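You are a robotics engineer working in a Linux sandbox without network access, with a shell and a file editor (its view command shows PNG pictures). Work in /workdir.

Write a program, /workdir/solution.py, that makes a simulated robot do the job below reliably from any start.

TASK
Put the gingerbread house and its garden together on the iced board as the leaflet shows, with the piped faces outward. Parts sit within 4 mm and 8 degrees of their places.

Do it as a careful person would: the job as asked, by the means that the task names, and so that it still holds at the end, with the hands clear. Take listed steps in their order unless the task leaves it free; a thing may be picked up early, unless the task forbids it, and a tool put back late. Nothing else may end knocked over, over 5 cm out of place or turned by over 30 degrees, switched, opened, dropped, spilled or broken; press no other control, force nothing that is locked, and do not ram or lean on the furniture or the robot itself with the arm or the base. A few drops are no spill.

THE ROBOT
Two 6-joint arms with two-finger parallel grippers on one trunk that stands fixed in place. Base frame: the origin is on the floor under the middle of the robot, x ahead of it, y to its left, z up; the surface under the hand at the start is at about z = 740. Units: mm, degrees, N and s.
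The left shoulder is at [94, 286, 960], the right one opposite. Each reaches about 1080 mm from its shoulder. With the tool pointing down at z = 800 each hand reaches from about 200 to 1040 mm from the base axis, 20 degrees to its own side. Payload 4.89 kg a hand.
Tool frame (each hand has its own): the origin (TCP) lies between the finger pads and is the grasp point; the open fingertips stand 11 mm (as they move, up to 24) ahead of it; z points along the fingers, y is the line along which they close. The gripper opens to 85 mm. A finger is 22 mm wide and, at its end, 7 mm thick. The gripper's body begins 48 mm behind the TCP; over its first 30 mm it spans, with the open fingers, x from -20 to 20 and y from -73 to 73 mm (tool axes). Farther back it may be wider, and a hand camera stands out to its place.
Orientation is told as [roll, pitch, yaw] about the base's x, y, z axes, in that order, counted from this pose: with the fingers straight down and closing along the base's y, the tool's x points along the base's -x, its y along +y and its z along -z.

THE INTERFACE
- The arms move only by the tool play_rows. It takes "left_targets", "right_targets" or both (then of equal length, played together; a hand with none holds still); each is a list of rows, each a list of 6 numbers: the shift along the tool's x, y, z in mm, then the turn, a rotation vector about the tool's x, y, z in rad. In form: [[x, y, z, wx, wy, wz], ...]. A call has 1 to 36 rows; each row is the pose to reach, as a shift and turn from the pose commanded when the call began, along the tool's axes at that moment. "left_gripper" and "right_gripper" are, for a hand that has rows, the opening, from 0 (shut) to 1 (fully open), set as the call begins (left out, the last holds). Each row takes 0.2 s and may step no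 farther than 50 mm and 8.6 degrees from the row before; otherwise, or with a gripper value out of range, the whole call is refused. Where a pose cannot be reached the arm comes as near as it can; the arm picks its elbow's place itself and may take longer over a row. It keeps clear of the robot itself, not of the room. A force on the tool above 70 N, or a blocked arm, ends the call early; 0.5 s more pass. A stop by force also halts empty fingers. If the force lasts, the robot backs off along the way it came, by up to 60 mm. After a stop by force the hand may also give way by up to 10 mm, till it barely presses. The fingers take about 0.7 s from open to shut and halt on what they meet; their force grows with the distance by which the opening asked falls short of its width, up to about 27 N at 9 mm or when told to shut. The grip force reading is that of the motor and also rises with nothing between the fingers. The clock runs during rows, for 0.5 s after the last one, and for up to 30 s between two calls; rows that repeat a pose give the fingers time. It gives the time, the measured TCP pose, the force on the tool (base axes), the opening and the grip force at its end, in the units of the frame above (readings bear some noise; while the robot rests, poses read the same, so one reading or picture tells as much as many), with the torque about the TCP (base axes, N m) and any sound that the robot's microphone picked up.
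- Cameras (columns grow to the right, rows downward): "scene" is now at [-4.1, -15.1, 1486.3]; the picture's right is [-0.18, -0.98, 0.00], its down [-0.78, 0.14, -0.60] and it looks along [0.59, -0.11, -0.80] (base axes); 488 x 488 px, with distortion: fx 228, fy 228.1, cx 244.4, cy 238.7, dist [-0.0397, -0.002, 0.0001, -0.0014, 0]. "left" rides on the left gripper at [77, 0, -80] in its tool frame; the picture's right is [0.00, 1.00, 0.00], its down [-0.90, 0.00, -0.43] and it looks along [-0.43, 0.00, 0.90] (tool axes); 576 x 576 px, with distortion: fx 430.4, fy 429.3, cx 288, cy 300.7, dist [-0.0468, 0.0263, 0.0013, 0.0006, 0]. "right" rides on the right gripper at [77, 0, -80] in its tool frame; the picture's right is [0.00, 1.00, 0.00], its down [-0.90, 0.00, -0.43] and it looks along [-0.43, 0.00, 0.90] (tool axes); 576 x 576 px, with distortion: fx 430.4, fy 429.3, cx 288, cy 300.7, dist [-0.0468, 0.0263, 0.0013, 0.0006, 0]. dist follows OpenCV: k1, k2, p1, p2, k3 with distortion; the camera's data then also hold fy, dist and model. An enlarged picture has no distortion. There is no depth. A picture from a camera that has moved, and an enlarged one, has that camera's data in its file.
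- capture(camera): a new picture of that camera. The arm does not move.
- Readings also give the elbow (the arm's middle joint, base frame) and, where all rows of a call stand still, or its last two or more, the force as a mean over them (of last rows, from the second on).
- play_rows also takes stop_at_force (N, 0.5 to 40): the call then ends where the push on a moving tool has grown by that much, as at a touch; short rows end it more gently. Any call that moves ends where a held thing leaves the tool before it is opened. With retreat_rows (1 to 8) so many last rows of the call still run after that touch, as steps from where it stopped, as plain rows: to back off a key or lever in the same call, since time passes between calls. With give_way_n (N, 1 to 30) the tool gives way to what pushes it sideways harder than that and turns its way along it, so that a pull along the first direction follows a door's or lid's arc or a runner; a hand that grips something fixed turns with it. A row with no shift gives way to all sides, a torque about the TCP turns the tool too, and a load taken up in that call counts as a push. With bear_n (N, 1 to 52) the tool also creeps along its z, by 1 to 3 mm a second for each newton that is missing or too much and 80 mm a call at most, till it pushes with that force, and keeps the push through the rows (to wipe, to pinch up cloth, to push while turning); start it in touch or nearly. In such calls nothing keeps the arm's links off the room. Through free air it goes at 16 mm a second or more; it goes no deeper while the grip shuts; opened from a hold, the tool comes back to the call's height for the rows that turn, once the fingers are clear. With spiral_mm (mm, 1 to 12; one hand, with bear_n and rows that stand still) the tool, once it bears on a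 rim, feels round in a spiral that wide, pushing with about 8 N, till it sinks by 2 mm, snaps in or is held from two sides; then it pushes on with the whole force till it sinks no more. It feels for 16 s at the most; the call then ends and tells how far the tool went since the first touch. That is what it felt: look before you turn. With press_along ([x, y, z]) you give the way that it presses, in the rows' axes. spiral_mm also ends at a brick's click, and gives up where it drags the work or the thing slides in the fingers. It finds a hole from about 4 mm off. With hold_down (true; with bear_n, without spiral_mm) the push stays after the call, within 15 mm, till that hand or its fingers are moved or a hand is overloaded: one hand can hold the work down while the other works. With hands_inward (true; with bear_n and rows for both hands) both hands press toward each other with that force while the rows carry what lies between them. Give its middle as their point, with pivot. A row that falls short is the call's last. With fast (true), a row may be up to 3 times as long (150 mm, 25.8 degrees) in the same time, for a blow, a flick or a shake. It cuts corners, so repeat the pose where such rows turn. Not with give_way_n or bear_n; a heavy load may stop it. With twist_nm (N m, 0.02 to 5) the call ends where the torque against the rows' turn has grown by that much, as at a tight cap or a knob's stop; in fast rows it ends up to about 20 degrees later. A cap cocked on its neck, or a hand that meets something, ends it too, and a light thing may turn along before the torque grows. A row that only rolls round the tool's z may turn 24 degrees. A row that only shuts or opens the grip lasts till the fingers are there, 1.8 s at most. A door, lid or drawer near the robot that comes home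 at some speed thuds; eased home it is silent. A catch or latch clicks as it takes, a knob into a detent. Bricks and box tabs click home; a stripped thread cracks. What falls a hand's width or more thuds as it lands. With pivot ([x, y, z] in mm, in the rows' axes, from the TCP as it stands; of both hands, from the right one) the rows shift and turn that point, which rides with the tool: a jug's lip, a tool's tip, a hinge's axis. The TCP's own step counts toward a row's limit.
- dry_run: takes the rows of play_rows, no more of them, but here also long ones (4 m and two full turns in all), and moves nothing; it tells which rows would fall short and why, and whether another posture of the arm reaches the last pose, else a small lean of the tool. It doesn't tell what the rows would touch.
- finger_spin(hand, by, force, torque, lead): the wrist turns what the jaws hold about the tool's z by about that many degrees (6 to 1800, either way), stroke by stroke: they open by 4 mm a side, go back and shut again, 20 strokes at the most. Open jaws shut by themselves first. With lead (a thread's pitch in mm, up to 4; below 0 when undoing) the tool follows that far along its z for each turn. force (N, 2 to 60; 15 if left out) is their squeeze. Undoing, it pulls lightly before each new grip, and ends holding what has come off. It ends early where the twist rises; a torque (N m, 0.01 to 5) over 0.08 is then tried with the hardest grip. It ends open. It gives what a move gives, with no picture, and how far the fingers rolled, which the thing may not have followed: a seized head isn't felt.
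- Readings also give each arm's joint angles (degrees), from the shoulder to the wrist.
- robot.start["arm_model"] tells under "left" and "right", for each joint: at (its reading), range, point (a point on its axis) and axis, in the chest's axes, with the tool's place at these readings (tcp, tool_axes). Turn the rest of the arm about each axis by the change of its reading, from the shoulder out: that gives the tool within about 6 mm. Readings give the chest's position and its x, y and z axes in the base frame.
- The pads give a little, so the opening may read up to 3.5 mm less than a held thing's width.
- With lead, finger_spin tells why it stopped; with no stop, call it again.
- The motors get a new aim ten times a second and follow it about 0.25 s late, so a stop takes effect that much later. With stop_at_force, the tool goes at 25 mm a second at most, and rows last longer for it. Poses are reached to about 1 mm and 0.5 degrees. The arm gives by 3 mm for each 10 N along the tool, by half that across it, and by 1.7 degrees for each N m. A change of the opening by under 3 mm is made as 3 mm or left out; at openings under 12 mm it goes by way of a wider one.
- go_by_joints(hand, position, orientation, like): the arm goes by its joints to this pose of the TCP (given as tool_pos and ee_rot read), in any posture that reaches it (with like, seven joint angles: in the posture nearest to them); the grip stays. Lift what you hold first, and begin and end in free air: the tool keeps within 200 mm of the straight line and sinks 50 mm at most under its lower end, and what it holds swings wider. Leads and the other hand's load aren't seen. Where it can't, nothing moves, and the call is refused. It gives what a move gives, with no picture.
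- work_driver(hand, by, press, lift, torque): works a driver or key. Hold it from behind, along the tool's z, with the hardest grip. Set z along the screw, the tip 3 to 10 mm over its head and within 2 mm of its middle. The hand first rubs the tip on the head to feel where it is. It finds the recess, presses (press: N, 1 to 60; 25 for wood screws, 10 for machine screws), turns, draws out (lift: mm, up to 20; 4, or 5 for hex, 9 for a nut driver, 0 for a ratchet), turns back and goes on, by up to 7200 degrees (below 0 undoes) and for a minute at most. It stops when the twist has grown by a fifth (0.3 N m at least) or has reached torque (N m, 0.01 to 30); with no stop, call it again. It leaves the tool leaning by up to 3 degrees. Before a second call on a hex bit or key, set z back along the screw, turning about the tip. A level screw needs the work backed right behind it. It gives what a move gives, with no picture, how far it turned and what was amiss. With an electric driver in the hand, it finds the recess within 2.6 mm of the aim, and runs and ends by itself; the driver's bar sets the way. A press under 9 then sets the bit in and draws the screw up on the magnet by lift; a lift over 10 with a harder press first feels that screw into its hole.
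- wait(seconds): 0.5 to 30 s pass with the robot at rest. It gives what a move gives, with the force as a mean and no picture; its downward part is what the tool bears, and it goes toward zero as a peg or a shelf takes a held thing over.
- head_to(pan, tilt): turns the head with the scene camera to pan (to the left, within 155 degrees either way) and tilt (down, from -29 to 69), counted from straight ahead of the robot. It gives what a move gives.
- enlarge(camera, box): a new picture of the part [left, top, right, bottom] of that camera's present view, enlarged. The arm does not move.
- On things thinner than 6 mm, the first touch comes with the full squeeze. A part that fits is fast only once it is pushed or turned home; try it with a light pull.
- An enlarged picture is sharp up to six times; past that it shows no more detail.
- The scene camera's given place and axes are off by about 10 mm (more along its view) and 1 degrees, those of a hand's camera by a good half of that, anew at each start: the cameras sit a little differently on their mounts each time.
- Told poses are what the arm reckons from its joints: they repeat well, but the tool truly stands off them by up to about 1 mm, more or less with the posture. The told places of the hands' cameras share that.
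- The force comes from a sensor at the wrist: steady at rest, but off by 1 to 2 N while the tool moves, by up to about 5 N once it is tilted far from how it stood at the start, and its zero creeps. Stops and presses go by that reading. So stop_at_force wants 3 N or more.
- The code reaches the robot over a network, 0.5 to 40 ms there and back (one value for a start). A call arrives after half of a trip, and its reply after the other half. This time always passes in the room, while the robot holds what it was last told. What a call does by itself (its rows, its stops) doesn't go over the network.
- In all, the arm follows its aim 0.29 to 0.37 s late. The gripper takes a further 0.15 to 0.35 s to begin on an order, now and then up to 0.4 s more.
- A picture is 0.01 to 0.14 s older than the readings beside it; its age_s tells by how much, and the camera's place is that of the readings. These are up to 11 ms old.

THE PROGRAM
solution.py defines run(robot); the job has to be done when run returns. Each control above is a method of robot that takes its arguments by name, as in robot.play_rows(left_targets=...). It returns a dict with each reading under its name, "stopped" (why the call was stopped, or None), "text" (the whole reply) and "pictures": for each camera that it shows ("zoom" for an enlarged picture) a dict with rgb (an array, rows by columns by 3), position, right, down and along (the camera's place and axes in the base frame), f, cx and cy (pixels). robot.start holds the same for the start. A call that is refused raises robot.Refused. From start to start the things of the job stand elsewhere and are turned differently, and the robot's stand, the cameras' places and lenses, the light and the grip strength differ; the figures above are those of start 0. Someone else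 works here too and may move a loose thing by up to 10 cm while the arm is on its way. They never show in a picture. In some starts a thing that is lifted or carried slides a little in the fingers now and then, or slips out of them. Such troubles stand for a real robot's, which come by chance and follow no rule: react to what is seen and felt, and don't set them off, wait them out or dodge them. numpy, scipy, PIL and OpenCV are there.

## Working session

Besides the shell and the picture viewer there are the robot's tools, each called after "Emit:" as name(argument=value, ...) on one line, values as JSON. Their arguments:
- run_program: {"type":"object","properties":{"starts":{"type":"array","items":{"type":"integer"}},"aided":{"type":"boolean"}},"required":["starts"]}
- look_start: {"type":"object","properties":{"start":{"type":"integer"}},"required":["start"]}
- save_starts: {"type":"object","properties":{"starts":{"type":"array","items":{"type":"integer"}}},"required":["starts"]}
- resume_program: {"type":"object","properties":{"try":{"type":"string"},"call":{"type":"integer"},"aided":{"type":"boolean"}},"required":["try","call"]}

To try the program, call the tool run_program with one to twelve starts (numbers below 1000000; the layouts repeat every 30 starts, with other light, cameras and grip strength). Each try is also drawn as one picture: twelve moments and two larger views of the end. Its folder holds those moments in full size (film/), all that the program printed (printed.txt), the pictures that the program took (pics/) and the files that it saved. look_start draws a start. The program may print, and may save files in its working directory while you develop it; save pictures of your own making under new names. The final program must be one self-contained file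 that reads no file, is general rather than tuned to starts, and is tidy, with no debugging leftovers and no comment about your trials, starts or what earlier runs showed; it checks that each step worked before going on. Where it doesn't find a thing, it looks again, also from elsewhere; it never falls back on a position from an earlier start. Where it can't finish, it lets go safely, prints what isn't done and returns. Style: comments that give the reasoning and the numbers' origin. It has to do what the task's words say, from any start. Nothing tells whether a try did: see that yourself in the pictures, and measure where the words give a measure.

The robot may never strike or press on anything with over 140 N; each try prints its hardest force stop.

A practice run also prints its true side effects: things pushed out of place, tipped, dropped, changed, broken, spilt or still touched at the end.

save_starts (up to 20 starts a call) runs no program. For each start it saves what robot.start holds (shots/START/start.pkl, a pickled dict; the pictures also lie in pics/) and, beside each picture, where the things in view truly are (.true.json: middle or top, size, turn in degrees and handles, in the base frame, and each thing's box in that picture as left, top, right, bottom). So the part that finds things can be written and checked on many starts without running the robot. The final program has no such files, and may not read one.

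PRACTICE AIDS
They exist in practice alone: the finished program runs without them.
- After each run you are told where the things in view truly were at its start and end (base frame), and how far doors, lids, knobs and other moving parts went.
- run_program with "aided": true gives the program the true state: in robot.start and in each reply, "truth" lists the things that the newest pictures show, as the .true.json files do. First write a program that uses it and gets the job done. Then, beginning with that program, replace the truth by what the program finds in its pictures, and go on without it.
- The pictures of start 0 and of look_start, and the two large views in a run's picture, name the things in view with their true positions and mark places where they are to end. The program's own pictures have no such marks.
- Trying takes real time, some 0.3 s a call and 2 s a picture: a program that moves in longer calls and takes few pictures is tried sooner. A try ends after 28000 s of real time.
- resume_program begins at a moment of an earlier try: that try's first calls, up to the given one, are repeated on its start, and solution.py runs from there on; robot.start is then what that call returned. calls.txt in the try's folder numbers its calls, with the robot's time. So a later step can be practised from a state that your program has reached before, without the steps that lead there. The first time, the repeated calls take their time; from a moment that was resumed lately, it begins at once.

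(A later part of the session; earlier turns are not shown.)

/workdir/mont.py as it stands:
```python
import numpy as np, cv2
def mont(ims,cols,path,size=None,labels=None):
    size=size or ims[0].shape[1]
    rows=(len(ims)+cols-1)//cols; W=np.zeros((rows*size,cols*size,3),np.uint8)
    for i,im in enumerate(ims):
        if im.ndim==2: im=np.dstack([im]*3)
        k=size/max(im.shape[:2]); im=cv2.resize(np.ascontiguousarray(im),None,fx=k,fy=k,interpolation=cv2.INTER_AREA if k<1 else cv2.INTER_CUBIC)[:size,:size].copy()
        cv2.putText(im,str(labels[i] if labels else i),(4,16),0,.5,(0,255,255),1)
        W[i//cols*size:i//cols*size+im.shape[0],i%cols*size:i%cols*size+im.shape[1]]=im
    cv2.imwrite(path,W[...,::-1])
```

```bash
cd /workdir; cat hooks.py dev.py vf.py exp4.py build.py; ls runs | tail -30; ls shots | head -40
```

```text
# ---- dev hooks
import pickle, time, traceback, os
np.set_printoptions(suppress=True, precision=2, linewidth=170)
_LOG = open('log.txt', 'w'); _N = [0]; _ROBOT = [None]; _JOB = [None]; _SHOTS = {}
def log(*a):
    print(*a, file=_LOG, flush=True)
def _deg(p): return to_step(p) * [1, 1, 1, 57.3, 57.3, 57.3]
def _state(S): return dict(mounts=dict(S.mounts), bodies={b.name: (b.local, b.carrier.name if b.carrier else None, b.hand) for b in S.bodies})
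_shoot = Arms.shoot
def shoot(self, camera, box=None):
    s = _shoot(self, camera, box); s.n = len(_SHOTS); _SHOTS[s.n] = 1
    pickle.dump(dict(camera=camera, told=s.told, f=s.f, centre=s.centre, rgb=s.rgb.clip(0, 255).round().astype('u1'), tools=s.tools, w={h: self.width(h) for h in HANDS}), open('s%03d.pkl' % s.n, 'wb'))
    return s
Arms.shoot = shoot
_fit = Sight.fit
def fit(self, shots, bodies, free, reaches=(10, 6, 3, 2)):
    if not _JOB[0] or self is not _JOB[0].sight or self.doubts and len(bodies) < 9: return _fit(self, shots, bodies, free, reaches)
    a = _state(self); r = _fit(self, shots, bodies, free, reaches); b = _state(self); _N[0] += 1
    pickle.dump(dict(before=a, after=b, shots=[s.n for s in shots], bodies=[x.name for x in bodies], free={getattr(k, 'name', k): v for k, v in free.items()}, reaches=reaches), open('f%03d.pkl' % _N[0], 'wb'))
    log('   fit', _N[0], [s.n for s in shots][:3], *['%s %s %.2f;' % (k.name, _deg(inv(a['bodies'][k.name][0]) @ k.local).round(1), r.get(k, -1)) for k in free if not isinstance(k, str)])
    return r
Sight.fit = fit
_read = Arms.read
_CALL = [0]
def read(self, reply):
    r = _read(self, reply)
    if r: log('   STOP call', _CALL[0], r[:130], reply['left_ft_force'], reply['right_ft_force'])
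    if reply.get('sound'): log('   SOUND', reply['sound'])
    return r
Arms.read = read
_jaws = Arms.jaws
def jaws(self, hand, opening):
    _jaws(self, hand, opening)
    if opening in (0, 20, 53): log('   jaws %g -> %.1f, %.1f N' % (opening, self.width(hand), self.reading[hand + '_grip_force']))
Arms.jaws = jaws
class _Count:
    def __init__(s, r): s.r = r; s.start = r.start; s.Refused = r.Refused
    def __getattr__(s, k):
        def f(**kw):
            _CALL[0] += 1; return getattr(s.r, k)(**kw)
        return f
def _wrap(cls, name, after=None):
    f = getattr(cls, name)
    def g(self, *a, **k):
        t = time.time(); log(name, 'call', _CALL[0], *[x.name if isinstance(x, Body) else (x.hand, 'last' if x.last else 'spare', 'tilt %d/%d' % tuple(np.degrees(np.arccos(-(s.pose @ x.grasp.tool)[2, 2].clip(-1, 1))) for s in (x.take, x.put))) if isinstance(x, Move) else x if isinstance(x, str) else '' for x in a])
        r = f(self, *a, **k)
        if after: after(self, r, *a)
        if time.time() - t > (10 if name == 'plan' else 80): log('  ', name, 'took %.0fs' % (time.time() - t))
        return r
    setattr(cls, name, g)
def _placed(job, r, part, move):
    if move.last: log('   => off', _deg(inv(job.board.pose @ part.place) @ part.pose).round(1), '%.2f' % job.astray(part))
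def _surveyed(job, r):
    log('   mounts', *[_deg(job.sight.mounts[h]) for h in HANDS]); log('  ', *['%s %s %.1f;' % (b.name, b.pose[:3, 3].round(1), bearing(b.pose[:3, 0])) for b in job.kit + job.parts[-2:] if b.pose is not None])
_wrap(Job, 'take', lambda j, r, p, m: log('   width %.1f force %.1f' % (j.arms.width(m.hand), j.arms.reading[m.hand + '_grip_force'])))
_wrap(Job, 'put'); _wrap(Job, 'check', _placed); _wrap(Job, 'search', lambda j, r, p: _surveyed(j, r)); _wrap(Job, 'plan', lambda j, r, *a: log('   cost %.1f moves %d' % (r[0], len(r[1])))); _wrap(Job, 'survey', _surveyed); _wrap(Arms, 'feel_in', lambda a, r, h: log('   ', str(a.reading['stopped'])[:200]))
_init = Job.__init__
def init(self, robot):
    _init(self, robot); _JOB[0] = self
Job.__init__ = init
_minit = Mishap.__init__
def minit(self, *a):
    log('MISHAP call', _CALL[0], *a); Exception.__init__(self, *a)
Mishap.__init__ = minit
_run = run
def run(robot):
    t = time.time()
    try: _run(_Count(robot))
    except Exception: log(traceback.format_exc()[-900:]); print(traceback.format_exc()[-190:])
    log('real %.0fs' % (time.time() - t))
import glob,pickle,os,sys,json,time
for _f in sorted(glob.glob('/workdir/src/*.py')): exec(compile(open(_f).read(),_f,'exec'))
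from mont import mont
np.set_printoptions(suppress=True,precision=2,linewidth=170)
def draw(sight,shot,bodies=None,scale=2,reach=2,gam=.8,box=None):
    box=np.array(box if box is not None else [0,0,*shot.size])
    im=cv2.resize((255*(shot.rgb.clip(0,255)/255)**gam).astype('u1')[box[1]:box[3],box[0]:box[2]],None,fx=scale,fy=scale,interpolation=cv2.INTER_CUBIC)
    for b in sight.bodies if bodies is None else bodies:
        if b.pose is None or not len(b.edges): continue
        o=sight.outline(shot,b);p=o[0];t,f=sight.match(shot,b,o,reach);px=shot.pixels(apply(sight.seen_from(shot,b),p))
        for a,ok in zip(px,f):
            c=tuple(int(v) for v in ((a-box[:2]+.5)*scale-.5)*16);cv2.circle(im,c,12,(0,255,255) if ok else (255,0,255),-1,cv2.LINE_AA,4)
    return im
def unpack(d):
    s=Shot.__new__(Shot);s.camera=d['camera'];s.told=d['told'];s.f=d['f'];s.centre=d['centre'];s.rgb=d['rgb'].astype('f4');s.size=np.array(s.rgb.shape[1::-1]);s.tools=d['tools']
    w=d['w'] if isinstance(d['w'],dict) else dict(left=85,right=85);s.limbs=[b for h in HANDS for b in (gripper(min(round(w[h]),85),h),arm_at(h,s.tools[h]))]
    return s
def survey(s):
    return [unpack(d) for d in pickle.load(open(sorted(glob.glob(f'/workdir/runs/*_start{s}/survey.pkl'))[-1],'rb'))]
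def truth(s):
    T={}
    for c in('scene','left','right'):
        for t in json.load(open(f'/workdir/shots/{s%30}/pics/000_{c}.true.json'))['things']: T[t['name'],tuple(t['centre'])]=t
    return list(T.values())
def world(s):
    T=truth(s);P=lambda t:shift(*t['centre'][:2],740)@turn(Z,t['yaw'])
    K=board,A,B,leaf=[make_board(),make_house_rack(),make_garden_rack(),make_leaflet()];PARTS=make_parts(A,B)
    board.set(P([t for t in T if t['name'][:4]=='iced'][0]))
    l=[t for t in T if t['name']=='leaflet'];leaf.set(P(l[0] if l else dict(centre=[980,-53],yaw=-141)))
    A.set(P([t for t in T if t['name']=='door gable'][0])@shift(0,-30,0))
    a,b=[[t for t in T if t['name'].startswith(k)][0] for k in('tall','short')]
    B.set(P(dict(centre=(np.array(a['centre'])+b['centre'])/2,yaw=a['yaw'])))
    for p in PARTS[-2:]:
        t=[t for t in T if t['name']==p.name]
        if t: t=t[0];p.truth=t;p.set(shift(t['centre'])@turn(Z,t['yaw']-90)@turn(Y,t['tilt'])@shift(0,0,30-11.5))
    return K,PARTS
SV=[2,10,22,26,6,19,28,24,27,9]

def rundir(r): return sorted(glob.glob('/workdir/runs/*'+str(r)))[-1]
def getshot(r,n): return unpack(pickle.load(open(rundir(r)+'/s%03d.pkl'%n,'rb')))
def getfit(r,n,when='after'):
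    f=pickle.load(open(rundir(r)+'/f%03d.pkl'%n,'rb'))
    K=[make_board(),make_house_rack(),make_garden_rack(),make_leaflet()];S=Sight(K+make_parts(*K[1:3]));B={b.name:b for b in S.bodies}
    S.mounts=dict(f[when]['mounts']);S.doubts={}
    for k,(l,c,h) in f[when]['bodies'].items(): B[k].local,B[k].carrier,B[k].hand=l,B.get(c),h
    return S,B,[getshot(r,i) for i in f['shots']],f
def deg(p): return to_step(p)*[1,1,1,57.3,57.3,57.3]
# vf.py RUN size fit[:when[:partname]] ... -> pics/a.png
from dev import *
ims=[];lab=[];size=int(sys.argv[2])
for a in sys.argv[3:]:
    a=a.split(':');S,B,sh,f=getfit(sys.argv[1],int(a[0]),'before' if len(a)>1 and a[1]=='b' else 'after')
    for k in sh[:3]:
        box=None
        if len(a)>2:
            b=[B[n] for n in B if a[2] in n][0];p=apply(S.seen_from(k,b),b.corners);px=k.pixels(p);c=(px.min(0)+px.max(0))/2;r=min(max(px.max(0)-px.min(0))*.5+50,288);c=c.clip(r,576-r);box=np.r_[c-r,c+r].astype(int)
        ims.append(draw(S,k,None,size/(576 if box is None else box[2]-box[0]),box=box));lab.append(a[0]+k.camera)
mont(ims,min(len(ims),max(2,1600//size)),'pics/a.png',size,lab)

def restore(robot, r):
    for c in('left','right','scene'): robot.start['pictures'][c]=robot.capture(camera=c)['pictures'][c]
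    job=Job(robot)
    f=pickle.load(open(r,'rb'))['after'];B={b.name:b for b in job.sight.bodies};job.sight.mounts=dict(f['mounts']);job.sight.doubts={}
    for k,(l,c,h) in f['bodies'].items(): B[k].local,B[k].carrier,B[k].hand=l,B.get(c),h
    return job
import sys,glob
fs=sorted(glob.glob('/workdir/src/*.py'))
args=sys.argv[1:]
if args and args[0].startswith('-'):
    fs=[f for f in fs if f.split('/')[-1][0]<=args[0][1]];args=args[1:]
open('/workdir/solution.py','w').write(''.join(open(f).read() for f in fs+args))
011_start23
012_start23
013_start53
014_start10
014_start2
015_start19
015_start22
015_start24
015_start26
015_start27
015_start28
015_start6
015_start9
016_start0
017_start0
018_start0
019_start0
019_start1
019_start2
019_start3
020_start0
021_start0
022_start0
022_start1
022_start19
022_start28
022_start4
022_start5
022_start7
022_start8
0
1
10
11
12
13
14
15
16
17
18
19
2
20
21
22
23
24
25
26
27
28
29
3
4
5
6
7
8
9
```

```bash
cd /workdir; grep -n "" runs/022_start28/log.txt | sed -n 1,80p | cut -c1-230
```

```text
1:survey call 0
2:   fit 1 [0, 1, 2] board [ 0.5 -1.  -0.2  0.   0.   0.1] 0.73; house rack [-0.   0.7 -0.7  0.   0.  -0.2] 0.95; garden rack [-0.7 -0.2 -0.4  0.   0.  -0. ] 0.92; leaflet [-1.4  1.   1.6  0.   0.  -0.4] 0.76;
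3:   fit 2 [16]
4:   fit 3 [17]
5:   fit 4 [0, 1, 2] red lollipop [ 0.5 -0.3  0.4 -0.9 -1.2 -0. ] 0.99;
6:   fit 5 [0, 1, 2] yellow lollipop [ 0.4 -0.   0.2  0.5 -2.9  0. ] 0.95;
7:   mounts [-2.3   1.48  4.28 -0.34  0.14 -0.6 ] [ 2.73  2.65  5.42 -0.07 -0.    0.43]
8:   board [ 826.2 -269.   739.8] 85.7; house rack [ 819.6 -558.   739.3] 106.3; garden rack [786.   52.5 739.6] 88.0; leaflet [ 506.  -277.4  741.6] 90.9; red lollipop [1003.6 -239.7  750.3] 36.7; yellow lollipop [863.8 173.7 750
9:   survey took 145s
10:plan call 49 red lollipop 
11:   cost inf moves 0
12:plan call 49 red lollipop  
13:   cost 19.7 moves 2
14:   plan took 12s
15:take call 49 red lollipop ('right', 'spare', 'tilt 26/29')
16:   fit 6 [18, 19, 20] board [-0.  -0.1  0.1  0.   0.   0.1] 0.75;
17:   fit 7 [18, 19, 20] red lollipop [-0.3  0.   0.3 -1.6  3.2 -0. ] 0.90;
18:   jaws 20 -> 21.6, 4.4 N
19:   fit 8 [21, 22, 23]
20:   fit 9 [21, 22, 23] red lollipop [-0.4 -0.1  0.8 -0.9  2.1  0. ] 0.88;
21:   width 21.6 force 3.4
22:put call 65 red lollipop ('right', 'spare', 'tilt 26/29')
23:   fit 10 [24, 25, 26]
24:   fit 11 [24, 25, 26] red lollipop [-0.3 -0.5  0.2 -0.5  0.9 -0. ] 0.75;
25:   fit 12 [24, 25, 26]
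26:   fit 13 [24, 25, 26] red lollipop [ 0.  -0.2  0.1  0.9  0.1  0. ] 0.40;
27:   fit 14 [27, 28, 29]
28:   fit 15 [27, 28, 29] red lollipop [-0.2 -0.4  0.2 -0.7  0.   0. ] 0.81;
29:   fit 16 [30, 31, 32]
30:   fit 17 [30, 31, 32] red lollipop [ 0.3  0.1 -0.6 -0.2 -0.5 -0. ] 0.57;
31:   fit 18 [30, 31, 32]
32:   fit 19 [30, 31, 32] red lollipop [ 0.  -0.1 -0.7  0.9 -1.   0. ] 0.53;
33:   fit 20 [33, 34, 35]
34:   fit 21 [33, 34, 35] red lollipop [-0.  -0.3 -0.  -0.   0.2 -0. ] 0.51;
35:   fit 22 [33, 34, 35]
36:   fit 23 [33, 34, 35] red lollipop [-0.  -0.6 -0.2  0.4 -0.2 -0. ] 0.50;
37:   fit 24 [36, 37, 38]
38:   fit 25 [36, 37, 38] red lollipop [-0.1 -0.4  0.8 -1.3  1.5  0. ] 0.59;
39:   fit 26 [36, 37, 38]
40:   fit 27 [36, 37, 38] red lollipop [-0.  -0.5  0.8 -0.8  1.1  0. ] 0.60;
41:   fit 28 [39, 40, 41]
42:   fit 29 [39, 40, 41] red lollipop [ 0.1  0.1 -0.  -0.1  0.3  0. ] 0.47;
43:   fit 30 [39, 40, 41]
44:   fit 31 [39, 40, 41] red lollipop [ 0.   0.   0.   0.3 -0.3 -0. ] 0.40;
45:   fit 32 [42, 43, 44]
46:   fit 33 [42, 43, 44] red lollipop [ 0.2  0.3 -0.2 -0.5  0.1 -0. ] 0.47;
47:   fit 34 [42, 43, 44]
48:   fit 35 [42, 43, 44] red lollipop [ 0.2  0.3 -0.3 -1.3  0.8 -0. ] 0.53;
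49:   fit 36 [45, 46, 47]
50:   fit 37 [45, 46, 47] red lollipop [-0.   0.   0.  -0.5  0.1 -0. ] 0.49;
51:   fit 38 [45, 46, 47]
52:   fit 39 [45, 46, 47] red lollipop [-0.1 -0.2  0.1 -0.6 -0.7 -0. ] 0.56;
53:   fit 40 [48, 49, 50]
54:   fit 41 [48, 49, 50] red lollipop [ 0.1 -0.2  0.1  0.3  0.6  0. ] 0.51;
55:   fit 42 [48, 49, 50]
56:   fit 43 [48, 49, 50] red lollipop [ 0.1  0.4  0.1 -1.1  0.4 -0. ] 0.64;
57:MISHAP call 119 the red lollipop doesn't go into its seat
58:plan call 121 red lollipop  
59:   cost 15.6 moves 2
60:put call 121 red lollipop ('right', 'spare', 'tilt 109/39')
61:   fit 44 [51, 52, 53]
62:   fit 45 [51, 52, 53] red lollipop [-0.  -0.   0.1 -0.4  0.3  0. ] 0.40;
63:   fit 46 [51, 52, 53]
64:   fit 47 [51, 52, 53] red lollipop [-0.1 -0.2  0.4  1.1  1.  -0. ] 0.73;
65:   STOP call 126 stopped in row 6 (right hand): the held thing left the tool; the commanded pose is now the measured one [0.6, -1.6, 0.6] [-2.8, 2.0, 2.1]
66:MISHAP call 126 the arm stopped: stopped in row 6 (right hand): the held thing left the tool; the commanded pose is now the measured one
67:search call 130 red lollipop
68:   fit 48 [54, 55, 56] board [-0.2  1.4  0.   0.   0.  -0. ] 0.75;
69:   fit 49 [54, 55, 56] house rack [-0.   0.3  0.   0.   0.   0.1] 0.93;
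70:   fit 50 [54, 55, 56] garden rack [ 0.1 -0.   0.   0.   0.  -0. ] 0.93;
71:   fit 51 [54, 55, 56] leaflet [ 0.1 -0.8  0.   0.   0.   0.1] 0.76;
72:   fit 52 [54, 55, 56] red lollipop [-0.1 -0.1  0.  -0.9  0.3  0. ] 0.80;
73:   mounts [-2.3   1.48  4.28 -0.34  0.14 -0.6 ] [ 2.73  2.65  5.42 -0.07 -0.    0.43]
74:   board [ 824.8 -269.   739.7] 85.7; house rack [ 819.4 -558.1  739.3] 106.4; garden rack [786.1  52.6 739.6] 88.0; leaflet [ 506.8 -277.3  741.6] 91.0; red lollipop [ 630.8 -614.5  770.8] 170.8; yellow lollipop [863.8 173.7 7
75:plan call 143 red lollipop 
76:   cost 14.3 moves 2
77:plan call 143 yellow lollipop 
78:   cost 20.4 moves 2
79:plan call 143 right wall 
80:   cost 0.9 moves 1
```

```bash
cd /workdir; grep -n "" runs/022_start1/log.txt | grep -n -i -E "lollipop|MISHAP|STOP|jaws 20|cost|SOUND" | tail -75 | cut -c1-200
```

```text
81:81:   cost 3.7 moves 1
96:96:   cost 11.0 moves 1
104:104:MISHAP call 268 the left roof or its seat isn't where it should be
111:111:   board [ 814.5 -232.   739.2] 78.1; house rack [ 769.4 -497.8  739. ] 79.7; garden rack [736.4  91.9 739. ] 89.1; leaflet [ 454.2 -249.8  740.6] 85.5; red lollipop [631.5  -0.9 760.2] 26.5; 
113:113:   cost 5.4 moves 1
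124:124:   cost 11.0 moves 1
139:139:   cost 12.5 moves 1
151:151:   cost 0.9 moves 1
163:163:   cost 1.1 moves 1
177:177:   cost 1.4 moves 1
191:191:   cost 6.9 moves 1
201:201:   STOP call 511 stopped in row 7 (right hand): the force on the tool changed by as much as was asked; the commanded pose now lies on the row's lin [1.2, -0.7, -0.8] [0.6, 0.5, -0.9]
211:211:plan call 530 red lollipop 
212:212:   cost 8.8 moves 1
213:213:take call 530 red lollipop ('right', 'last', 'tilt 29/42')
215:215:   fit 92 [201, 202, 203] red lollipop [-0.2  0.5 -0.1 -0.1  0.2  0. ] 0.93;
216:216:   STOP call 541 stopped in row 3 (right hand): the held thing left the tool; the commanded pose is now the measured one [1.7, -0.6, -0.7] [1.5, -0.3, -1.4]
217:217:   jaws 20 -> 21.2, 0.8 N
219:219:   fit 94 [204, 205, 206] red lollipop [-0.2  0.2 -0.2 -0.6 -2.1  0. ] 0.95;
221:221:put call 545 red lollipop ('right', 'last', 'tilt 29/42')
223:223:   fit 96 [207, 208, 209] red lollipop [ 0.4 -0.2  0.1 -1.8 -2.5 -0. ] 0.81;
225:225:   fit 98 [210, 211, 212] red lollipop [-0.1 -0.  -0.  -1.5  0.2  0. ] 0.81;
227:227:   fit 100 [213, 214, 215] red lollipop [-0.  0.  0. -0. -0. -0.] 0.67;
229:229:   fit 102 [213, 214, 215] red lollipop [ 0.  -0.   0.   0.6 -0.4  0. ] 0.56;
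230:230:check call 566 red lollipop ('right', 'last', 'tilt 29/42')
232:232:   fit 104 [216, 217, 218] red lollipop [ 0.1  0.  -0.   0.   0.  -0. ] 0.77;
234:234:   fit 106 [221, 220, 219] red lollipop [ 0.1 -0.   0.1  0.3  0.6 -0. ] 0.77;
236:236:plan call 576 red lollipop 
237:237:   cost 1.5 moves 1
238:238:take call 576 red lollipop ('right', 'last', 'tilt 13/12')
240:240:   fit 108 [222, 223, 224] red lollipop [-0.   0.  -0.  -0.9 -0.9 -0. ] 0.77;
241:241:   jaws 20 -> 21.5, 3.8 N
243:243:   fit 110 [225, 226, 227] red lollipop [-0.  -0.   0.1 -2.2 -1.2 -0. ] 0.76;
245:245:   fit 112 [225, 226, 227] red lollipop [-0.  -0.1  0.  -1.3 -0.3 -0. ] 0.74;
247:247:put call 592 red lollipop ('right', 'last', 'tilt 13/12')
249:249:   fit 114 [228, 229, 230] red lollipop [ 0.  -0.2 -0.   0.2 -0.8  0. ] 0.53;
251:251:   fit 116 [228, 229, 230] red lollipop [ 0.2  0.2 -0.   0.8  0.6 -0. ] 0.59;
253:253:   fit 118 [231, 232, 233] red lollipop [0.  0.1 0.  0.7 0.2 0. ] 0.50;
255:255:   fit 120 [231, 232, 233] red lollipop [-0.1  0.1 -0.  -0.4 -0.2 -0. ] 0.61;
256:256:   STOP call 607 stopped in row 5 (right hand): the force on the tool changed by as much as was asked; the commanded pose now lies on the row's lin [1.4, -1.1, -1.0] [0.8, 1.1, -0.5]
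258:258:   fit 122 [234, 235, 236] red lollipop [-0.5 -0.1  0.5  0.   0.6  0. ] 0.48;
260:260:   fit 124 [234, 235, 236] red lollipop [-0.  -0.2 -0.1 -0.6  1.9 -0. ] 0.59;
262:262:   fit 126 [237, 238, 239] red lollipop [-0.  -0.3  0.1 -0.9  0.4 -0. ] 0.53;
264:264:   fit 128 [237, 238, 239] red lollipop [ 0.1 -0.1 -0.1 -1.1  0.8 -0. ] 0.62;
265:265:MISHAP call 614 the red lollipop has slid in the fingers
266:266:plan call 616 red lollipop 
267:267:   cost 0.1 moves 1
268:268:put call 616 red lollipop ('right', 'last', 'tilt 20/20')
270:270:   fit 130 [240, 241, 242] red lollipop [-0.1 -0.   0.2  0.8 -0.1  0. ] 0.91;
271:271:MISHAP call 621 the red lollipop has slid in the fingers
272:272:plan call 623 red lollipop 
273:273:   cost 2.1 moves 1
274:274:put call 623 red lollipop ('right', 'last', 'tilt 26/26')
276:276:   fit 132 [243, 244, 245] red lollipop [0.1 0.3 0.1 0.6 0.4 0. ] 0.91;
278:278:   fit 134 [246, 247, 248] red lollipop [ 0.  -0.  -0.1 -0.1  3.1 -0. ] 0.89;
279:279:MISHAP call 634 the red lollipop has slid in the fingers
280:280:plan call 636 red lollipop 
281:281:   cost 3.1 moves 1
282:282:put call 636 red lollipop ('right', 'last', 'tilt 14/14')
284:284:   fit 136 [249, 250, 251] red lollipop [ 0.2  0.1 -0.1 -0.2 -2.9  0. ] 0.85;
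286:286:   fit 138 [252, 253, 254] red lollipop [-0.  -0.1  0.2 -0.   0.2 -0. ] 0.77;
288:288:   fit 140 [252, 253, 254] red lollipop [ 0.  -0.1  0.1 -1.   0.1 -0. ] 0.66;
290:290:   fit 142 [255, 256, 257] red lollipop [-0.1  0.   0.1 -0.2 -0.  -0. ] 0.92;
292:292:   fit 144 [258, 259, 260] red lollipop [ 0.  -0.   0.  -0.3 -0.5 -0. ] 0.95;
294:294:   fit 146 [261, 262, 263] red lollipop [-0.  -0.2  0.  -0.7  0.1 -0. ] 0.84;
295:295:check call 667 red lollipop ('right', 'last', 'tilt 14/14')
297:297:   fit 148 [264, 265, 266] red lollipop [ 0.2  0.2  0.   0.8 -1.1 -0. ] 0.21;
299:299:   fit 150 [269, 268, 267] red lollipop [ 0.1 -0.3  0.   1.4 -0.7  0. ] 0.34;
300:300:MISHAP call 677 the red lollipop isn't where it was let go
301:301:search call 677 red lollipop
306:306:   fit 155 [270, 271, 272] red lollipop [ 0.2  0.1 -0.1  0.4 -1.8 -0. ] 0.76;
308:308:   board [ 813.7 -232.2  739.7] 78.3; house rack [ 769.4 -497.5  739. ] 79.7; garden rack [736.2  92.  739.2] 89.1; leaflet [ 454.1 -249.6  740.6] 85.5; red lollipop [394.  322.3 750.7] -0.1; 
309:309:plan call 691 red lollipop 
310:310:   cost inf moves 0
311:311:MISHAP call 691 the red lollipop can't be brought to its place
```

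```bash
cd /workdir; export OMP_NUM_THREADS=1 OPENBLAS_NUM_THREADS=1; python3 vf.py 022_start28 400 9:a:red 15:a:red 17:a:red 47:a:red
```

```text
(no output)
```

View /workdir/pics/a.png

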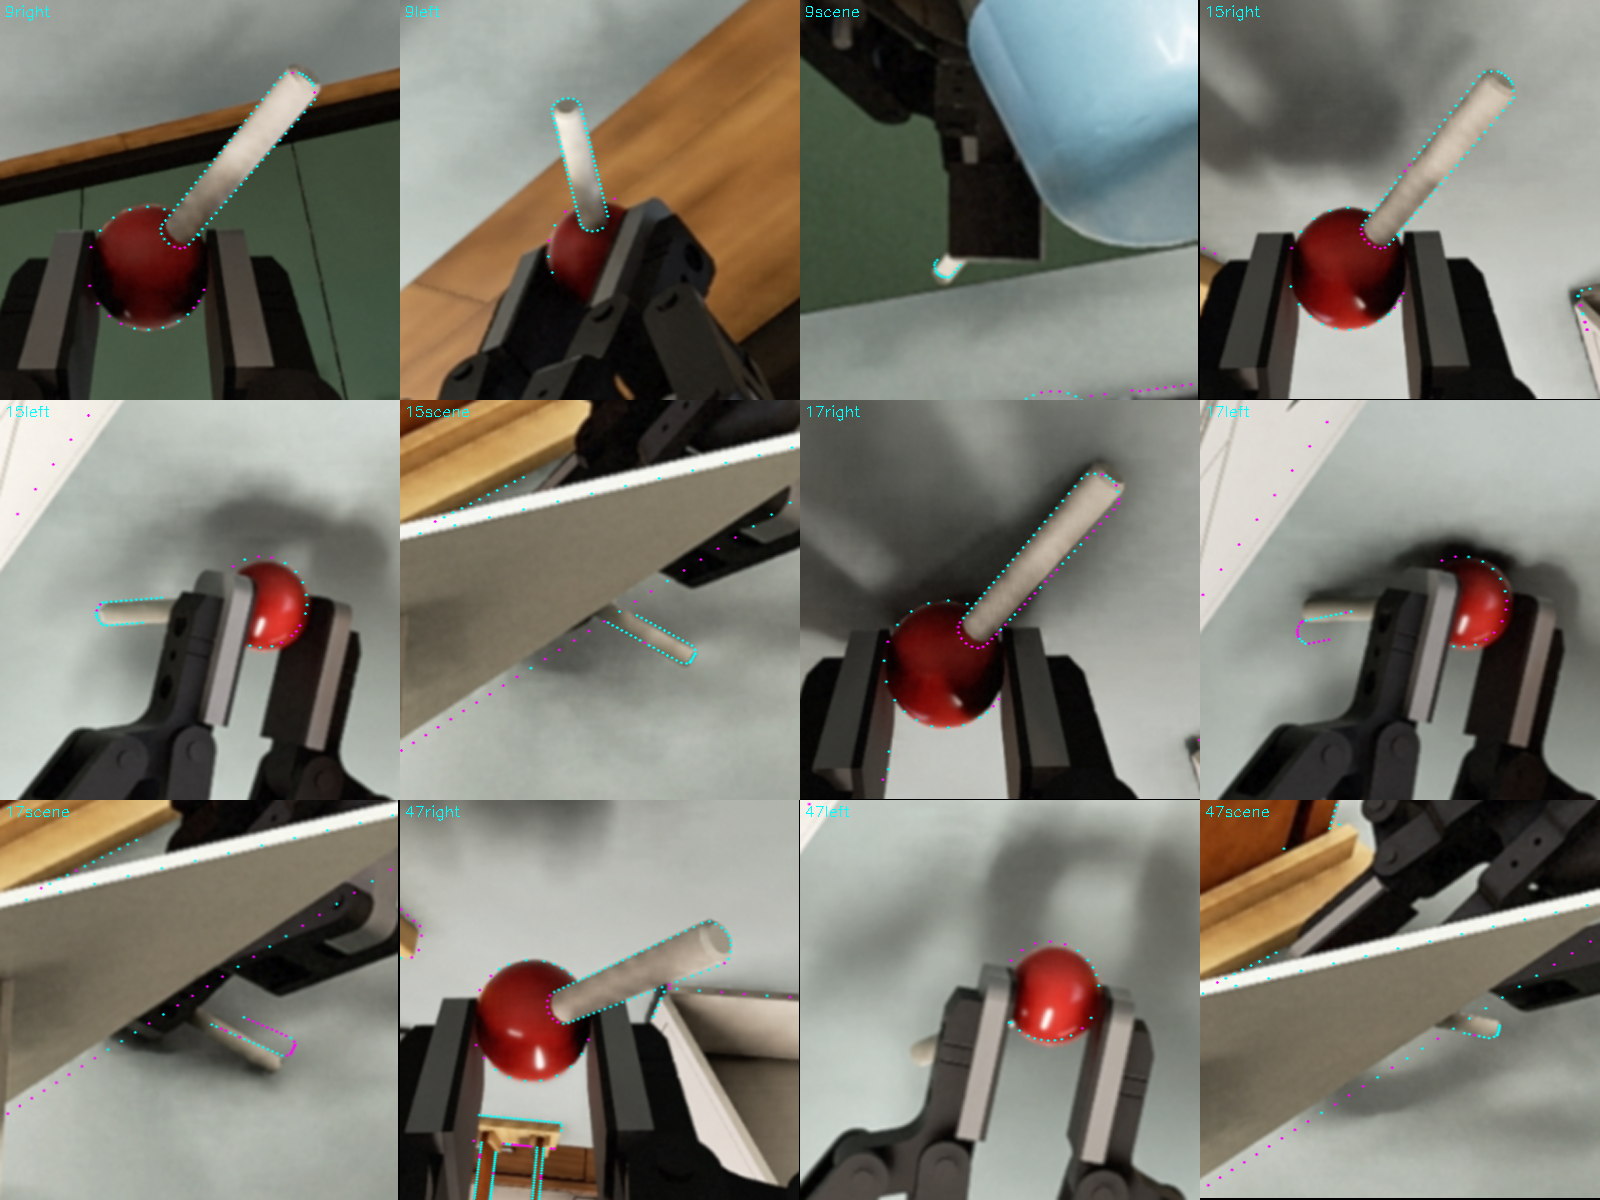

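```bash
cd /workdir; export OMP_NUM_THREADS=1 OPENBLAS_NUM_THREADS=1; python3 vf.py 022_start1 320 98:a:red 102:a:red 106:a:red 120:a:red 146:a:red; grep -n -E "short tree|fence|MISHAP|STOP" runs/022_start28/log.txt | tail -42 | cut -c1-210
```

```text
254:   fit 126 [207, 208, 209] fence [-4.8 -1.   1.2  0.5  0.7  0.6] 0.09;
255:   fit 127 [207, 208, 209] fence [ 3.1 -0.1 -2.  -8.5 -0.3  0.1] 0.66;
256:   fit 128 [207, 208, 209] fence [ 3.3  0.6 -0.8 -4.5 -0.5  0.2] 0.59;
257:   fit 129 [207, 208, 209] fence [ 0.3 -0.5 -1.9 -9.2 -0.3  0.6] 0.68;
260:plan call 559 fence 
262:take call 559 fence ('right', 'last', 'tilt 31/30')
263:   fit 130 [213, 214, 215] fence [ 3.1 -0.3  0.   1.2  0.  -0.5] 0.23; garden rack [-0.4 -0.4 -0.6  0.   0.   0.1] 0.97;
264:MISHAP call 565 the fence isn't where it was
265:search call 565 fence
270:   fit 135 [216, 217, 218] fence [ 1.3 -0.5 -1.9 -2.6 -0.2  0.7] 0.73;
271:   fit 136 [216, 217, 218] fence [ 1.2 -0.1 -2.  -9.  -0.1  0.8] 0.69;
272:   fit 137 [216, 217, 218] fence [-0.9  0.3 -2.1 -8.5 -0.5  0.2] 0.58;
273:   fit 138 [216, 217, 218] fence [ 3.8 -0.1 -1.4 -9.1 -0.1  0. ] 0.65;
276:plan call 579 fence 
279:take call 579 fence ('right', 'spare', 'tilt 10/0')
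280:   fit 139 [222, 223, 224] fence [ 2.2  0.  -0.   0.2  0.  -0.6] 0.16; garden rack [-0.3 -0.1 -0.5  0.   0.   0. ] 0.99;
281:MISHAP call 585 the fence isn't where it was
282:search call 585 fence
287:   fit 144 [225, 226, 227] fence [ 0.5 -0.7 -2.3 -0.7 -0.2  0.4] 0.77;
288:   fit 145 [225, 226, 227] fence [-0.5 -0.3 -2.1 -9.2 -0.2  0.5] 0.68;
289:   fit 146 [225, 226, 227] fence [-1.3  0.3 -1.9 -8.4 -0.1 -0.3] 0.56;
290:   fit 147 [225, 226, 227] fence [ 2.8  0.1 -1.6 -8.7 -0.2  0.3] 0.64;
293:plan call 599 fence 
296:take call 599 fence ('right', 'spare', 'tilt 11/0')
297:   fit 148 [231, 232, 233] fence [ 2.4  0.4 -0.   0.9  0.  -0.4] 0.26; garden rack [-0.5 -0.4 -0.4  0.   0.   0. ] 0.96;
298:MISHAP call 605 the fence isn't where it was
299:search call 605 fence
304:   fit 153 [234, 235, 236] fence [ 0.3 -0.3 -2.9  0.2 -0.5  0.4] 0.77;
305:   fit 154 [234, 235, 236] fence [-0.6 -0.2 -2.  -9.1  0.1  0.8] 0.69;
306:   fit 155 [234, 235, 236] fence [-1.   0.1 -2.3 -8.5 -0.4 -0. ] 0.60;
307:   fit 156 [234, 235, 236] fence [ 3.6 -0.2 -1.6 -8.9 -0.4  0.1] 0.66;
310:plan call 619 fence 
313:take call 619 fence ('right', 'spare', 'tilt 1/10')
314:   fit 157 [240, 241, 242] fence [ 1.4  0.6 -0.1 -3.7  0.  -0. ] 0.16; garden rack [-0.2 -0.3 -0.3  0.   0.   0. ] 0.98;
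315:MISHAP call 625 the fence isn't where it was
316:search call 625 fence
321:   fit 162 [243, 244, 245] fence [ 2.3 -1.1 -3.4  3.5 -0.4 -0.1] 0.84;
322:   fit 163 [243, 244, 245] fence [ 0.5 -0.6 -2.  -9.6 -0.4  0.6] 0.67;
323:   fit 164 [243, 244, 245] fence [-1.7  0.3 -2.5 -8.1 -0.3  0.2] 0.57;
324:   fit 165 [243, 244, 245] fence [ 2.2 -0.3 -2.3 -8.8 -0.4  0.3] 0.63;
327:plan call 639 fence 
329:MISHAP call 639 the fence can't be brought to its place
```

View /workdir/pics/a.png

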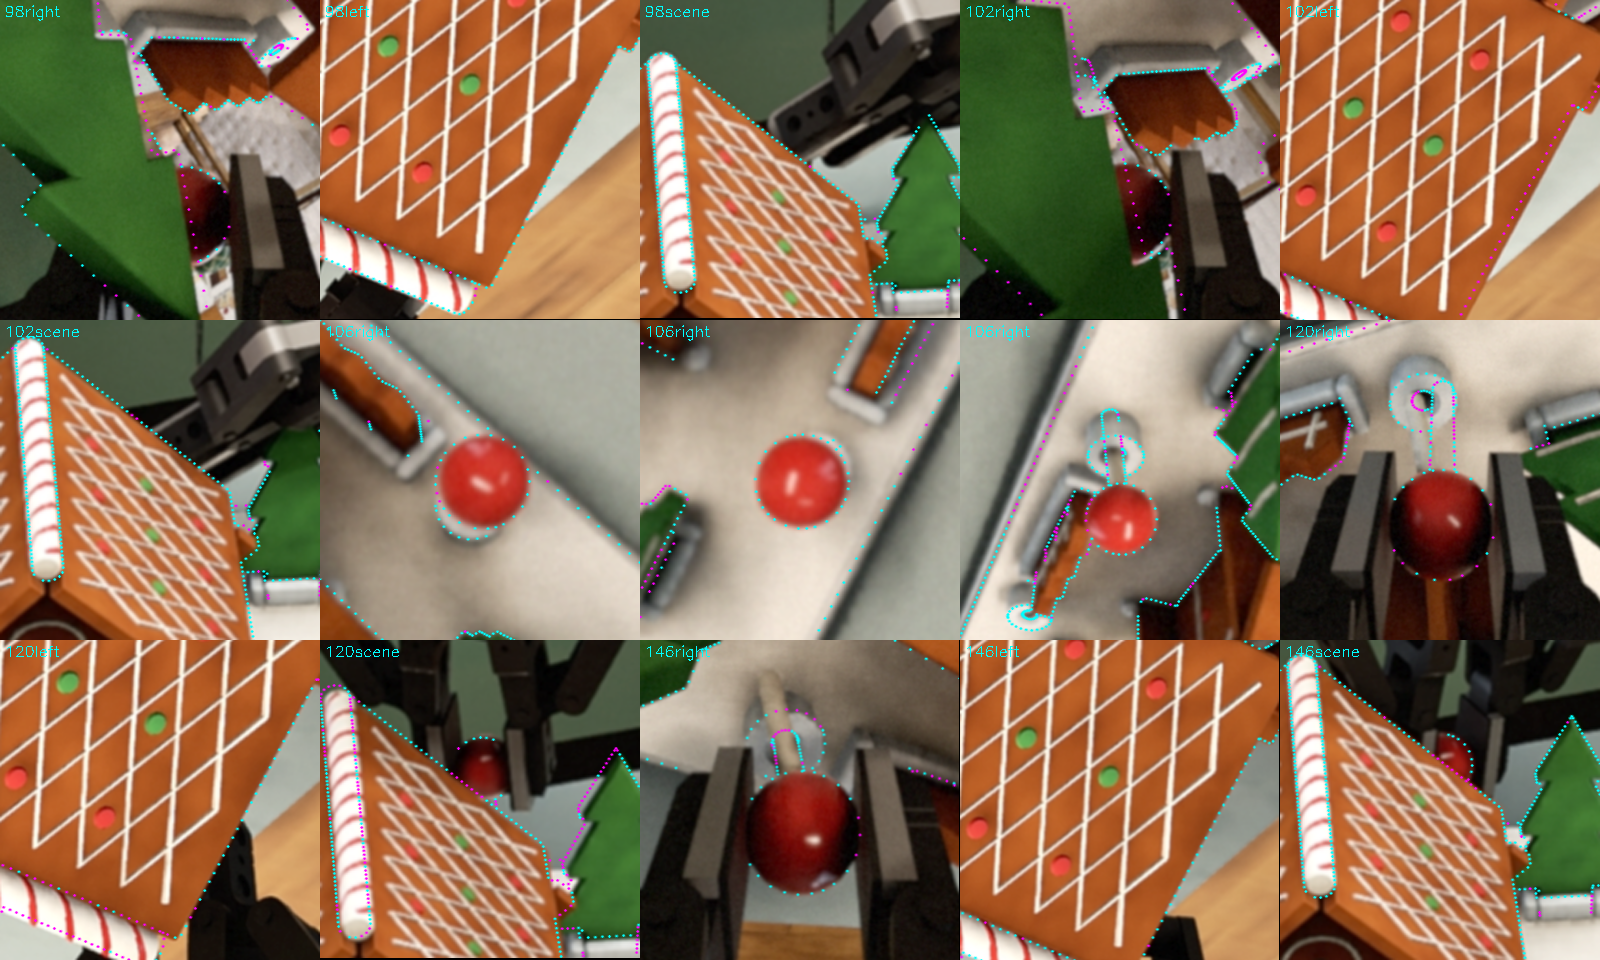

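```bash
cd /workdir; for s in 8 19; do echo == $s; grep -n -E "lollipop|MISHAP|STOP|jaws 20|cost" runs/022_start$s/log.txt | tail -22 | cut -c1-170; done; echo == 28; sed -n 205,250p runs/022_start28/log.txt | cut -c1-190; sed -n 540,546p runs/022_start28/calls.txt | cut -c1-200
```

```text
== 8
25:   STOP call 73 stopped in row 8 (right hand): the force on the tool changed by as much as was asked; the commanded pose now lies on the row's lin [1.1, -2.7, 1.3] [1.
28:   STOP call 81 stopped in row 8 (right hand): the force on the tool changed by as much as was asked; the commanded pose now lies on the row's lin [1.0, -2.5, 1.1] [1.
30:   STOP call 82 stopped in row 5 (right hand): it sank and bears again, or is held from two sides; the commanded pose is now the measured one [1.2, -2.6, 1.4] [-0.3, -
36:   cost 1.8 moves 1
50:   cost 1.0 moves 1
62:   cost 1.0 moves 1
75:   cost 0.9 moves 1
88:   cost 3.7 moves 1
102:   cost 1.0 moves 1
114:   cost 1.1 moves 1
127:   cost 1.2 moves 1
141:   cost 6.5 moves 1
151:   STOP call 381 stopped in row 7 (right hand): the force on the tool changed by as much as was asked; the commanded pose now lies on the row's lin [0.7, -1.8, 0.7] [
155:   STOP call 392 stopped in row 7 (right hand): the force on the tool changed by as much as was asked; the commanded pose now lies on the row's lin [1.1, -1.8, 1.0] [
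157:   STOP call 393 stopped in row 5 (right hand): it sank and bears again, or is held from two sides; the commanded pose is now the measured one [0.7, -1.7, 0.9] [0.9, 
161:MISHAP call 396 the fence or its seat isn't where it should be
168:   board [ 765.7 -196.2  739.7] 84.8; house rack [ 768.1 -517.6  739. ] 110.9; garden rack [778.9  70.9 739.3] 88.4; leaflet [ 499.8 -260.5  741.2] 87.0; red lollipop
170:   cost 6.7 moves 1
174:MISHAP call 418 the fence has slid in the fingers
176:   cost inf moves 0
177:MISHAP call 420 the fence can't be brought to its place
178:   STOP call 424 stopped in row 14 (right hand): the force on the tool changed by as much as was asked; the commanded pose now lies on the row's li [1.3, -2.5, 1.1] [
== 19
66:   cost 1.4 moves 1
81:   cost 4.4 moves 1
91:   STOP call 255 stopped in row 7 (left hand): the force on the tool changed by as much as was asked; the commanded pose now lies on the row's line [1.0, 0.0, 1.1] [0.
96:   cost 2.2 moves 1
109:   cost 1.4 moves 1
123:   cost 9.6 moves 2
136:   cost 1.5 moves 1
150:   cost 13.8 moves 1
164:plan call 437 red lollipop 
165:   cost 24.7 moves 2
166:take call 437 red lollipop ('right', 'spare', 'tilt 29/30')
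168:   fit 69 [156, 157, 158] red lollipop [ 0.2 -0.1  0.2 -1.5 -4.  -0. ] 0.87;
169:   jaws 20 -> 22.1, 4.4 N
171:   fit 71 [159, 160, 161] red lollipop [-0.2 -0.1 -0.1 -2.7 -0.1  0. ] 0.86;
173:put call 455 red lollipop ('right', 'spare', 'tilt 29/30')
175:   fit 73 [162, 163, 164] red lollipop [-0.1  0.1 -0.1  1.  -0.1 -0. ] 0.77;
177:   fit 75 [162, 163, 164] red lollipop [-0.4  0.1 -0.   0.  -1.2  0. ] 0.87;
178:MISHAP call 461 the red lollipop has slid in the fingers
179:plan call 463 red lollipop 
180:   cost inf moves 0
181:MISHAP call 463 the red lollipop can't be brought to its place
182:MISHAP call 464 the right hand has no clear way
== 28
   cost 6.0 moves 1
put call 448 short tree ('right', 'last', 'tilt 14/14')
   fit 104 [171, 172, 173] short tree [ 0.1 -0.1 -0.  -0.2 -0.1  0.4] 0.80; board [-1.2 -0.3  0.   0.   0.   0.1] 0.54;
   fit 105 [171, 172, 173] short tree [-0.1 -0.1 -0.3 -0.1 -0.3  0.4] 0.82;
   fit 106 [174, 175, 176] short tree [-0.1 -0.2 -0.1 -0.1 -0.   0.4] 0.80; board [ 0.1 -0.1 -0.   0.   0.   0.1] 0.38;
MISHAP call 461 the short tree or its seat isn't where it should be
search call 463 short tree
   fit 107 [177, 178, 179] board [ 1.   0.4  0.   0.   0.  -0.2] 0.73;
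   fit 108 [177, 178, 179] house rack [-0.2  0.2  0.   0.   0.  -0.3] 0.94;
   fit 109 [177, 178, 179] garden rack [-0.2 -0.   0.   0.   0.   0. ] 0.94;
   fit 110 [177, 178, 179] leaflet [-0.2  0.   0.   0.   0.   0. ] 0.74;
   mounts [-2.3   1.48  4.28 -0.34  0.14 -0.6 ] [ 2.73  2.65  5.42 -0.07 -0.    0.43]
   board [ 826.1 -268.8  739.6] 85.5; house rack [ 819.6 -558.6  739.2] 105.8; garden rack [786.1  52.5 739. ] 88.0; leaflet [ 506.9 -277.5  741.6] 91.0; red lollipop [ 630.8 -614.5  770.8] 
plan call 477 short tree 
   cost 8.2 moves 2
put call 477 short tree ('right', 'spare', 'tilt 14/14')
   fit 111 [183, 184, 185] short tree [ 3.4  0.2 -1.9  0.1 -0.7 -0. ] 0.72; house rack [-0.9 -0.1  0.3  0.   0.   0.7] 0.94;
   fit 112 [183, 184, 185] short tree [ 6.   0.3 -3.4  0.3 -5.7  0.1] 0.89;
   fit 113 [186, 187, 188] short tree [ 0.1 -0.   0.1  0.  -0.  -0. ] 0.85; house rack [ 0.3 -0.2  0.   0.   0.   0.1] 0.93;
check call 493 short tree ('right', 'spare', 'tilt 14/14')
   fit 114 [189, 190, 191] short tree [ 0.9  0.1  0.  -0.   0.  -0.1] 0.80; house rack [ 0.3  0.3  0.1  0.   0.  -0.1] 0.85;
plan call 496 short tree 
   cost 1.3 moves 1
take call 496 short tree ('right', 'last', 'tilt 14/15')
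   fit 115 [192, 193, 194] short tree [-0.  -0.2 -0.  -0.2  0.  -0.1] 0.80; house rack [ 0.7  0.  -0.2  0.   0.   0.1] 0.89;
   jaws 0 -> 6.5, 29.9 N
   width 6.5 force 30.7
put call 509 short tree ('right', 'last', 'tilt 14/15')
   fit 116 [195, 196, 197] short tree [-0.5  0.2  0.2 -0.3 -0.   0.1] 0.80; board [ 0.1 -0.1  0.5  0.   0.   0.1] 0.75;
   fit 117 [195, 196, 197] short tree [-0.3  0.3 -0.9 -0.1 -0.4 -0. ] 0.79;
   fit 118 [198, 199, 200] short tree [ 0.  -0.1  0.2 -0.4 -0.1  0.2] 0.77; board [ 0.3  0.1  0.6  0.   0.  -0. ] 0.71;
   fit 119 [198, 199, 200] short tree [ 0.2  0.1 -0.3 -0.1 -0.4  0. ] 0.72;
check call 526 short tree ('right', 'last', 'tilt 14/15')
   fit 120 [201, 202, 203] short tree [ 0.6  0.1 -0.4  0.3 -0.1  0.7] 0.91; board [ 0.  -0.3  0.2  0.   0.   0. ] 0.75;
   => off [ 0.5 -0.4 -0.3  0.2 -0.3  0.5] 0.17
plan call 529 fence 
   cost 9.0 moves 1
take call 529 fence ('right', 'last', 'tilt 30/30')
   fit 121 [204, 205, 206] fence [-0.   0.4 -0.1 -0.1  0.  -0. ] 0.85; garden rack [ 0.1 -0.6 -0.4  0.   0.   0.1] 0.98;
   jaws 0 -> 5.5, 28.8 N
   width 5.5 force 29.4
put call 542 fence ('right', 'last', 'tilt 30/30')
   STOP call 543 stopped in row 10 (right hand): the held thing left the tool; the commanded pose is now the measured one [-0.2, -1.1, -0.7] [0.3, 2.3, 1.7]
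MISHAP call 543 the arm stopped: stopped in row 10 (right hand): the held thing left the tool; the commanded pose is now the measured one
search call 546 fence
   fit 122 [207, 208, 209] board [-0.4  0.5  0.   0.   0.  -0. ] 0.79;
540 820.5 s play_rows
541 822.4 s play_rows
542 824.5 s play_rows
543 827.3 s play_rows
544 829.3 s wait
545 831.2 s play_rows
546 834.1 s play_rows
```

```bash
cd /workdir; sed -n 216,221p runs/022_start1/log.txt | cut -c1-200; grep -h -E "jaws 20|width 2[0-9]" runs/0{19,20,21,22}_start*/log.txt | tr '\n' ';' | cut -c1-1500; echo; grep -n -E "fence|MISHAP|STOP|jaws 53|width 5[0-9]" runs/022_start4/log.txt | tail -16 | cut -c1-170; cat planall.py | head -40
```

```text
   STOP call 541 stopped in row 3 (right hand): the held thing left the tool; the commanded pose is now the measured one [1.7, -0.6, -0.7] [1.5, -0.3, -1.4]
   jaws 20 -> 21.2, 0.8 N
   fit 93 [204, 205, 206]
   fit 94 [204, 205, 206] red lollipop [-0.2  0.2 -0.2 -0.6 -2.1  0. ] 0.95;
   width 21.2 force 4.4
put call 545 red lollipop ('right', 'last', 'tilt 29/42')
   width 22.0 force 3.9;   width 22.0 force 2.9;   width 21.5 force 4.5;   width 22.1 force 5.0;   width 22.1 force 4.0;   width 21.8 force 7.0;   jaws 20 -> 22.0, 3.3 N;   width 22.0 force 3.5;   jaws 20 -> 22.0, 2.4 N;   width 22.0 force 3.0;   jaws 20 -> 21.2, 0.8 N;   width 21.2 force 4.4;   jaws 20 -> 21.5, 3.8 N;   width 21.5 force 4.3;   jaws 20 -> 22.1, 4.4 N;   width 22.1 force 4.2;   jaws 20 -> 21.6, 4.4 N;   width 21.6 force 3.4;   jaws 20 -> 21.6, 3.9 N;   width 21.6 force 4.7;   jaws 20 -> 21.9, 5.0 N;   width 21.9 force 4.8;   jaws 20 -> 21.6, 7.1 N;   width 21.6 force 7.3;

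158:   fit 67 [144, 145, 146] fence [-0.  18.5  2.4 25.5 -0.   0.1] 0.34;
159:   fit 68 [147, 148, 149] fence [ 0.1  0.7  0.   0.9  0.  -0.2] 0.72; board [ 0.1 -0.2  0.2  0.   0.   0. ] 0.79;
160:   fit 69 [147, 148, 149] fence [ 0.  12.4  6.2 28.1  0.  -0.1] 0.43;
161:   STOP call 413 stopped in row 8 (right hand): the force on the tool changed by as much as was asked; the commanded pose now lies on the row's lin [0.2, -0.5, -0.6] 
163:   STOP call 414 stopped in row 5 (right hand): the held thing left the tool; the commanded pose is now the measured one [-0.1, -0.4, -0.8] [-1.5, -0.1, 8.8]
165:MISHAP call 414 the fence has slipped out
166:search call 418 fence
171:   fit 74 [150, 151, 152] fence [ 2.1  6.   0.1 -4.9 -1.4 -0.9] 0.36;
172:   fit 75 [150, 151, 152] fence [  0.7   5.6  -1.1 -10.8   0.7  -3.9] 0.37;
173:   fit 76 [150, 151, 152] fence [-0.5 -1.1 -0.2  4.1  1.   0.1] 0.56;
174:   fit 77 [150, 151, 152] fence [-1.6 -0.3 -1.1  8.6  0.5  0.1] 0.54;
179:   fit 82 [150, 151, 152] fence [-1.1  6.6 -3.8 -3.2  4.7 -0.9] 0.36;
180:   fit 83 [150, 151, 152] fence [ 2.2  7.7 -2.7 -8.9  0.7 -3.5] 0.40;
181:   fit 84 [150, 151, 152] fence [-0.9 -1.3 -2.1  3.   0.7 -0.1] 0.42;
182:   fit 85 [150, 151, 152] fence [-1.8 -0.3 -4.   6.9  0.4  0.1] 0.48;
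183:MISHAP call 445 the left hand has no clear way
from tw import *
def desc(p,m):
    t=m.put.pose@m.grasp.tool;t0=m.take.pose@m.grasp.tool
    return '%s%d/%d'%(m.hand[0].upper(),np.degrees(np.arccos(-t0[2,2].clip(-1,1))),np.degrees(np.arccos(-t[2,2].clip(-1,1))))+('e' if m.grasp.width==56 else '')+('^%d'%(m.put.cost*8) if p.kind=='roof' and m.put.cost else '')+('T' if p.kind=='lollipop' and m.put.pose[2,3]<755 else '')
first=int(sys.argv[1])
for s in map(int,sys.argv[2:]):
    K,P=world(s);out=[];t0=time.time();spots=open_spots(K)
    was=[Body(p.name,p.solids,pose=p.pose) for p in P if p.pose is not None]
    for i,p in enumerate(P):
        if p.pose is None: out.append('-');continue
        if i>=first:
            others=[b for b in K+P if b is not p and b.pose is not None];args=p,final_seats(p,K[0].pose@p.place),spare_rests(p,K[1:3],others,spots),others
            c,mv=plan_moves(*args);o='+'.join(desc(p,m) for m in mv)+'(%.0f)'%c
            if p.kind=='lollipop' and c>22:
                c,mv=plan_moves(*args,at_first=K+[b for b in was if b.name!=p.name]);o+='|early '+'+'.join(desc(p,m) for m in mv)+'(%.0f)'%c
            out.append(o)
        p.pose=K[0].pose@p.place
    print(s,len(spots),'  '.join(out),'%.0fs'%(time.time()-t0),flush=True)grep: runs/020_start*/log.txt: No such file or directory
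grep: runs/021_start*/log.txt: No such file or directory
```

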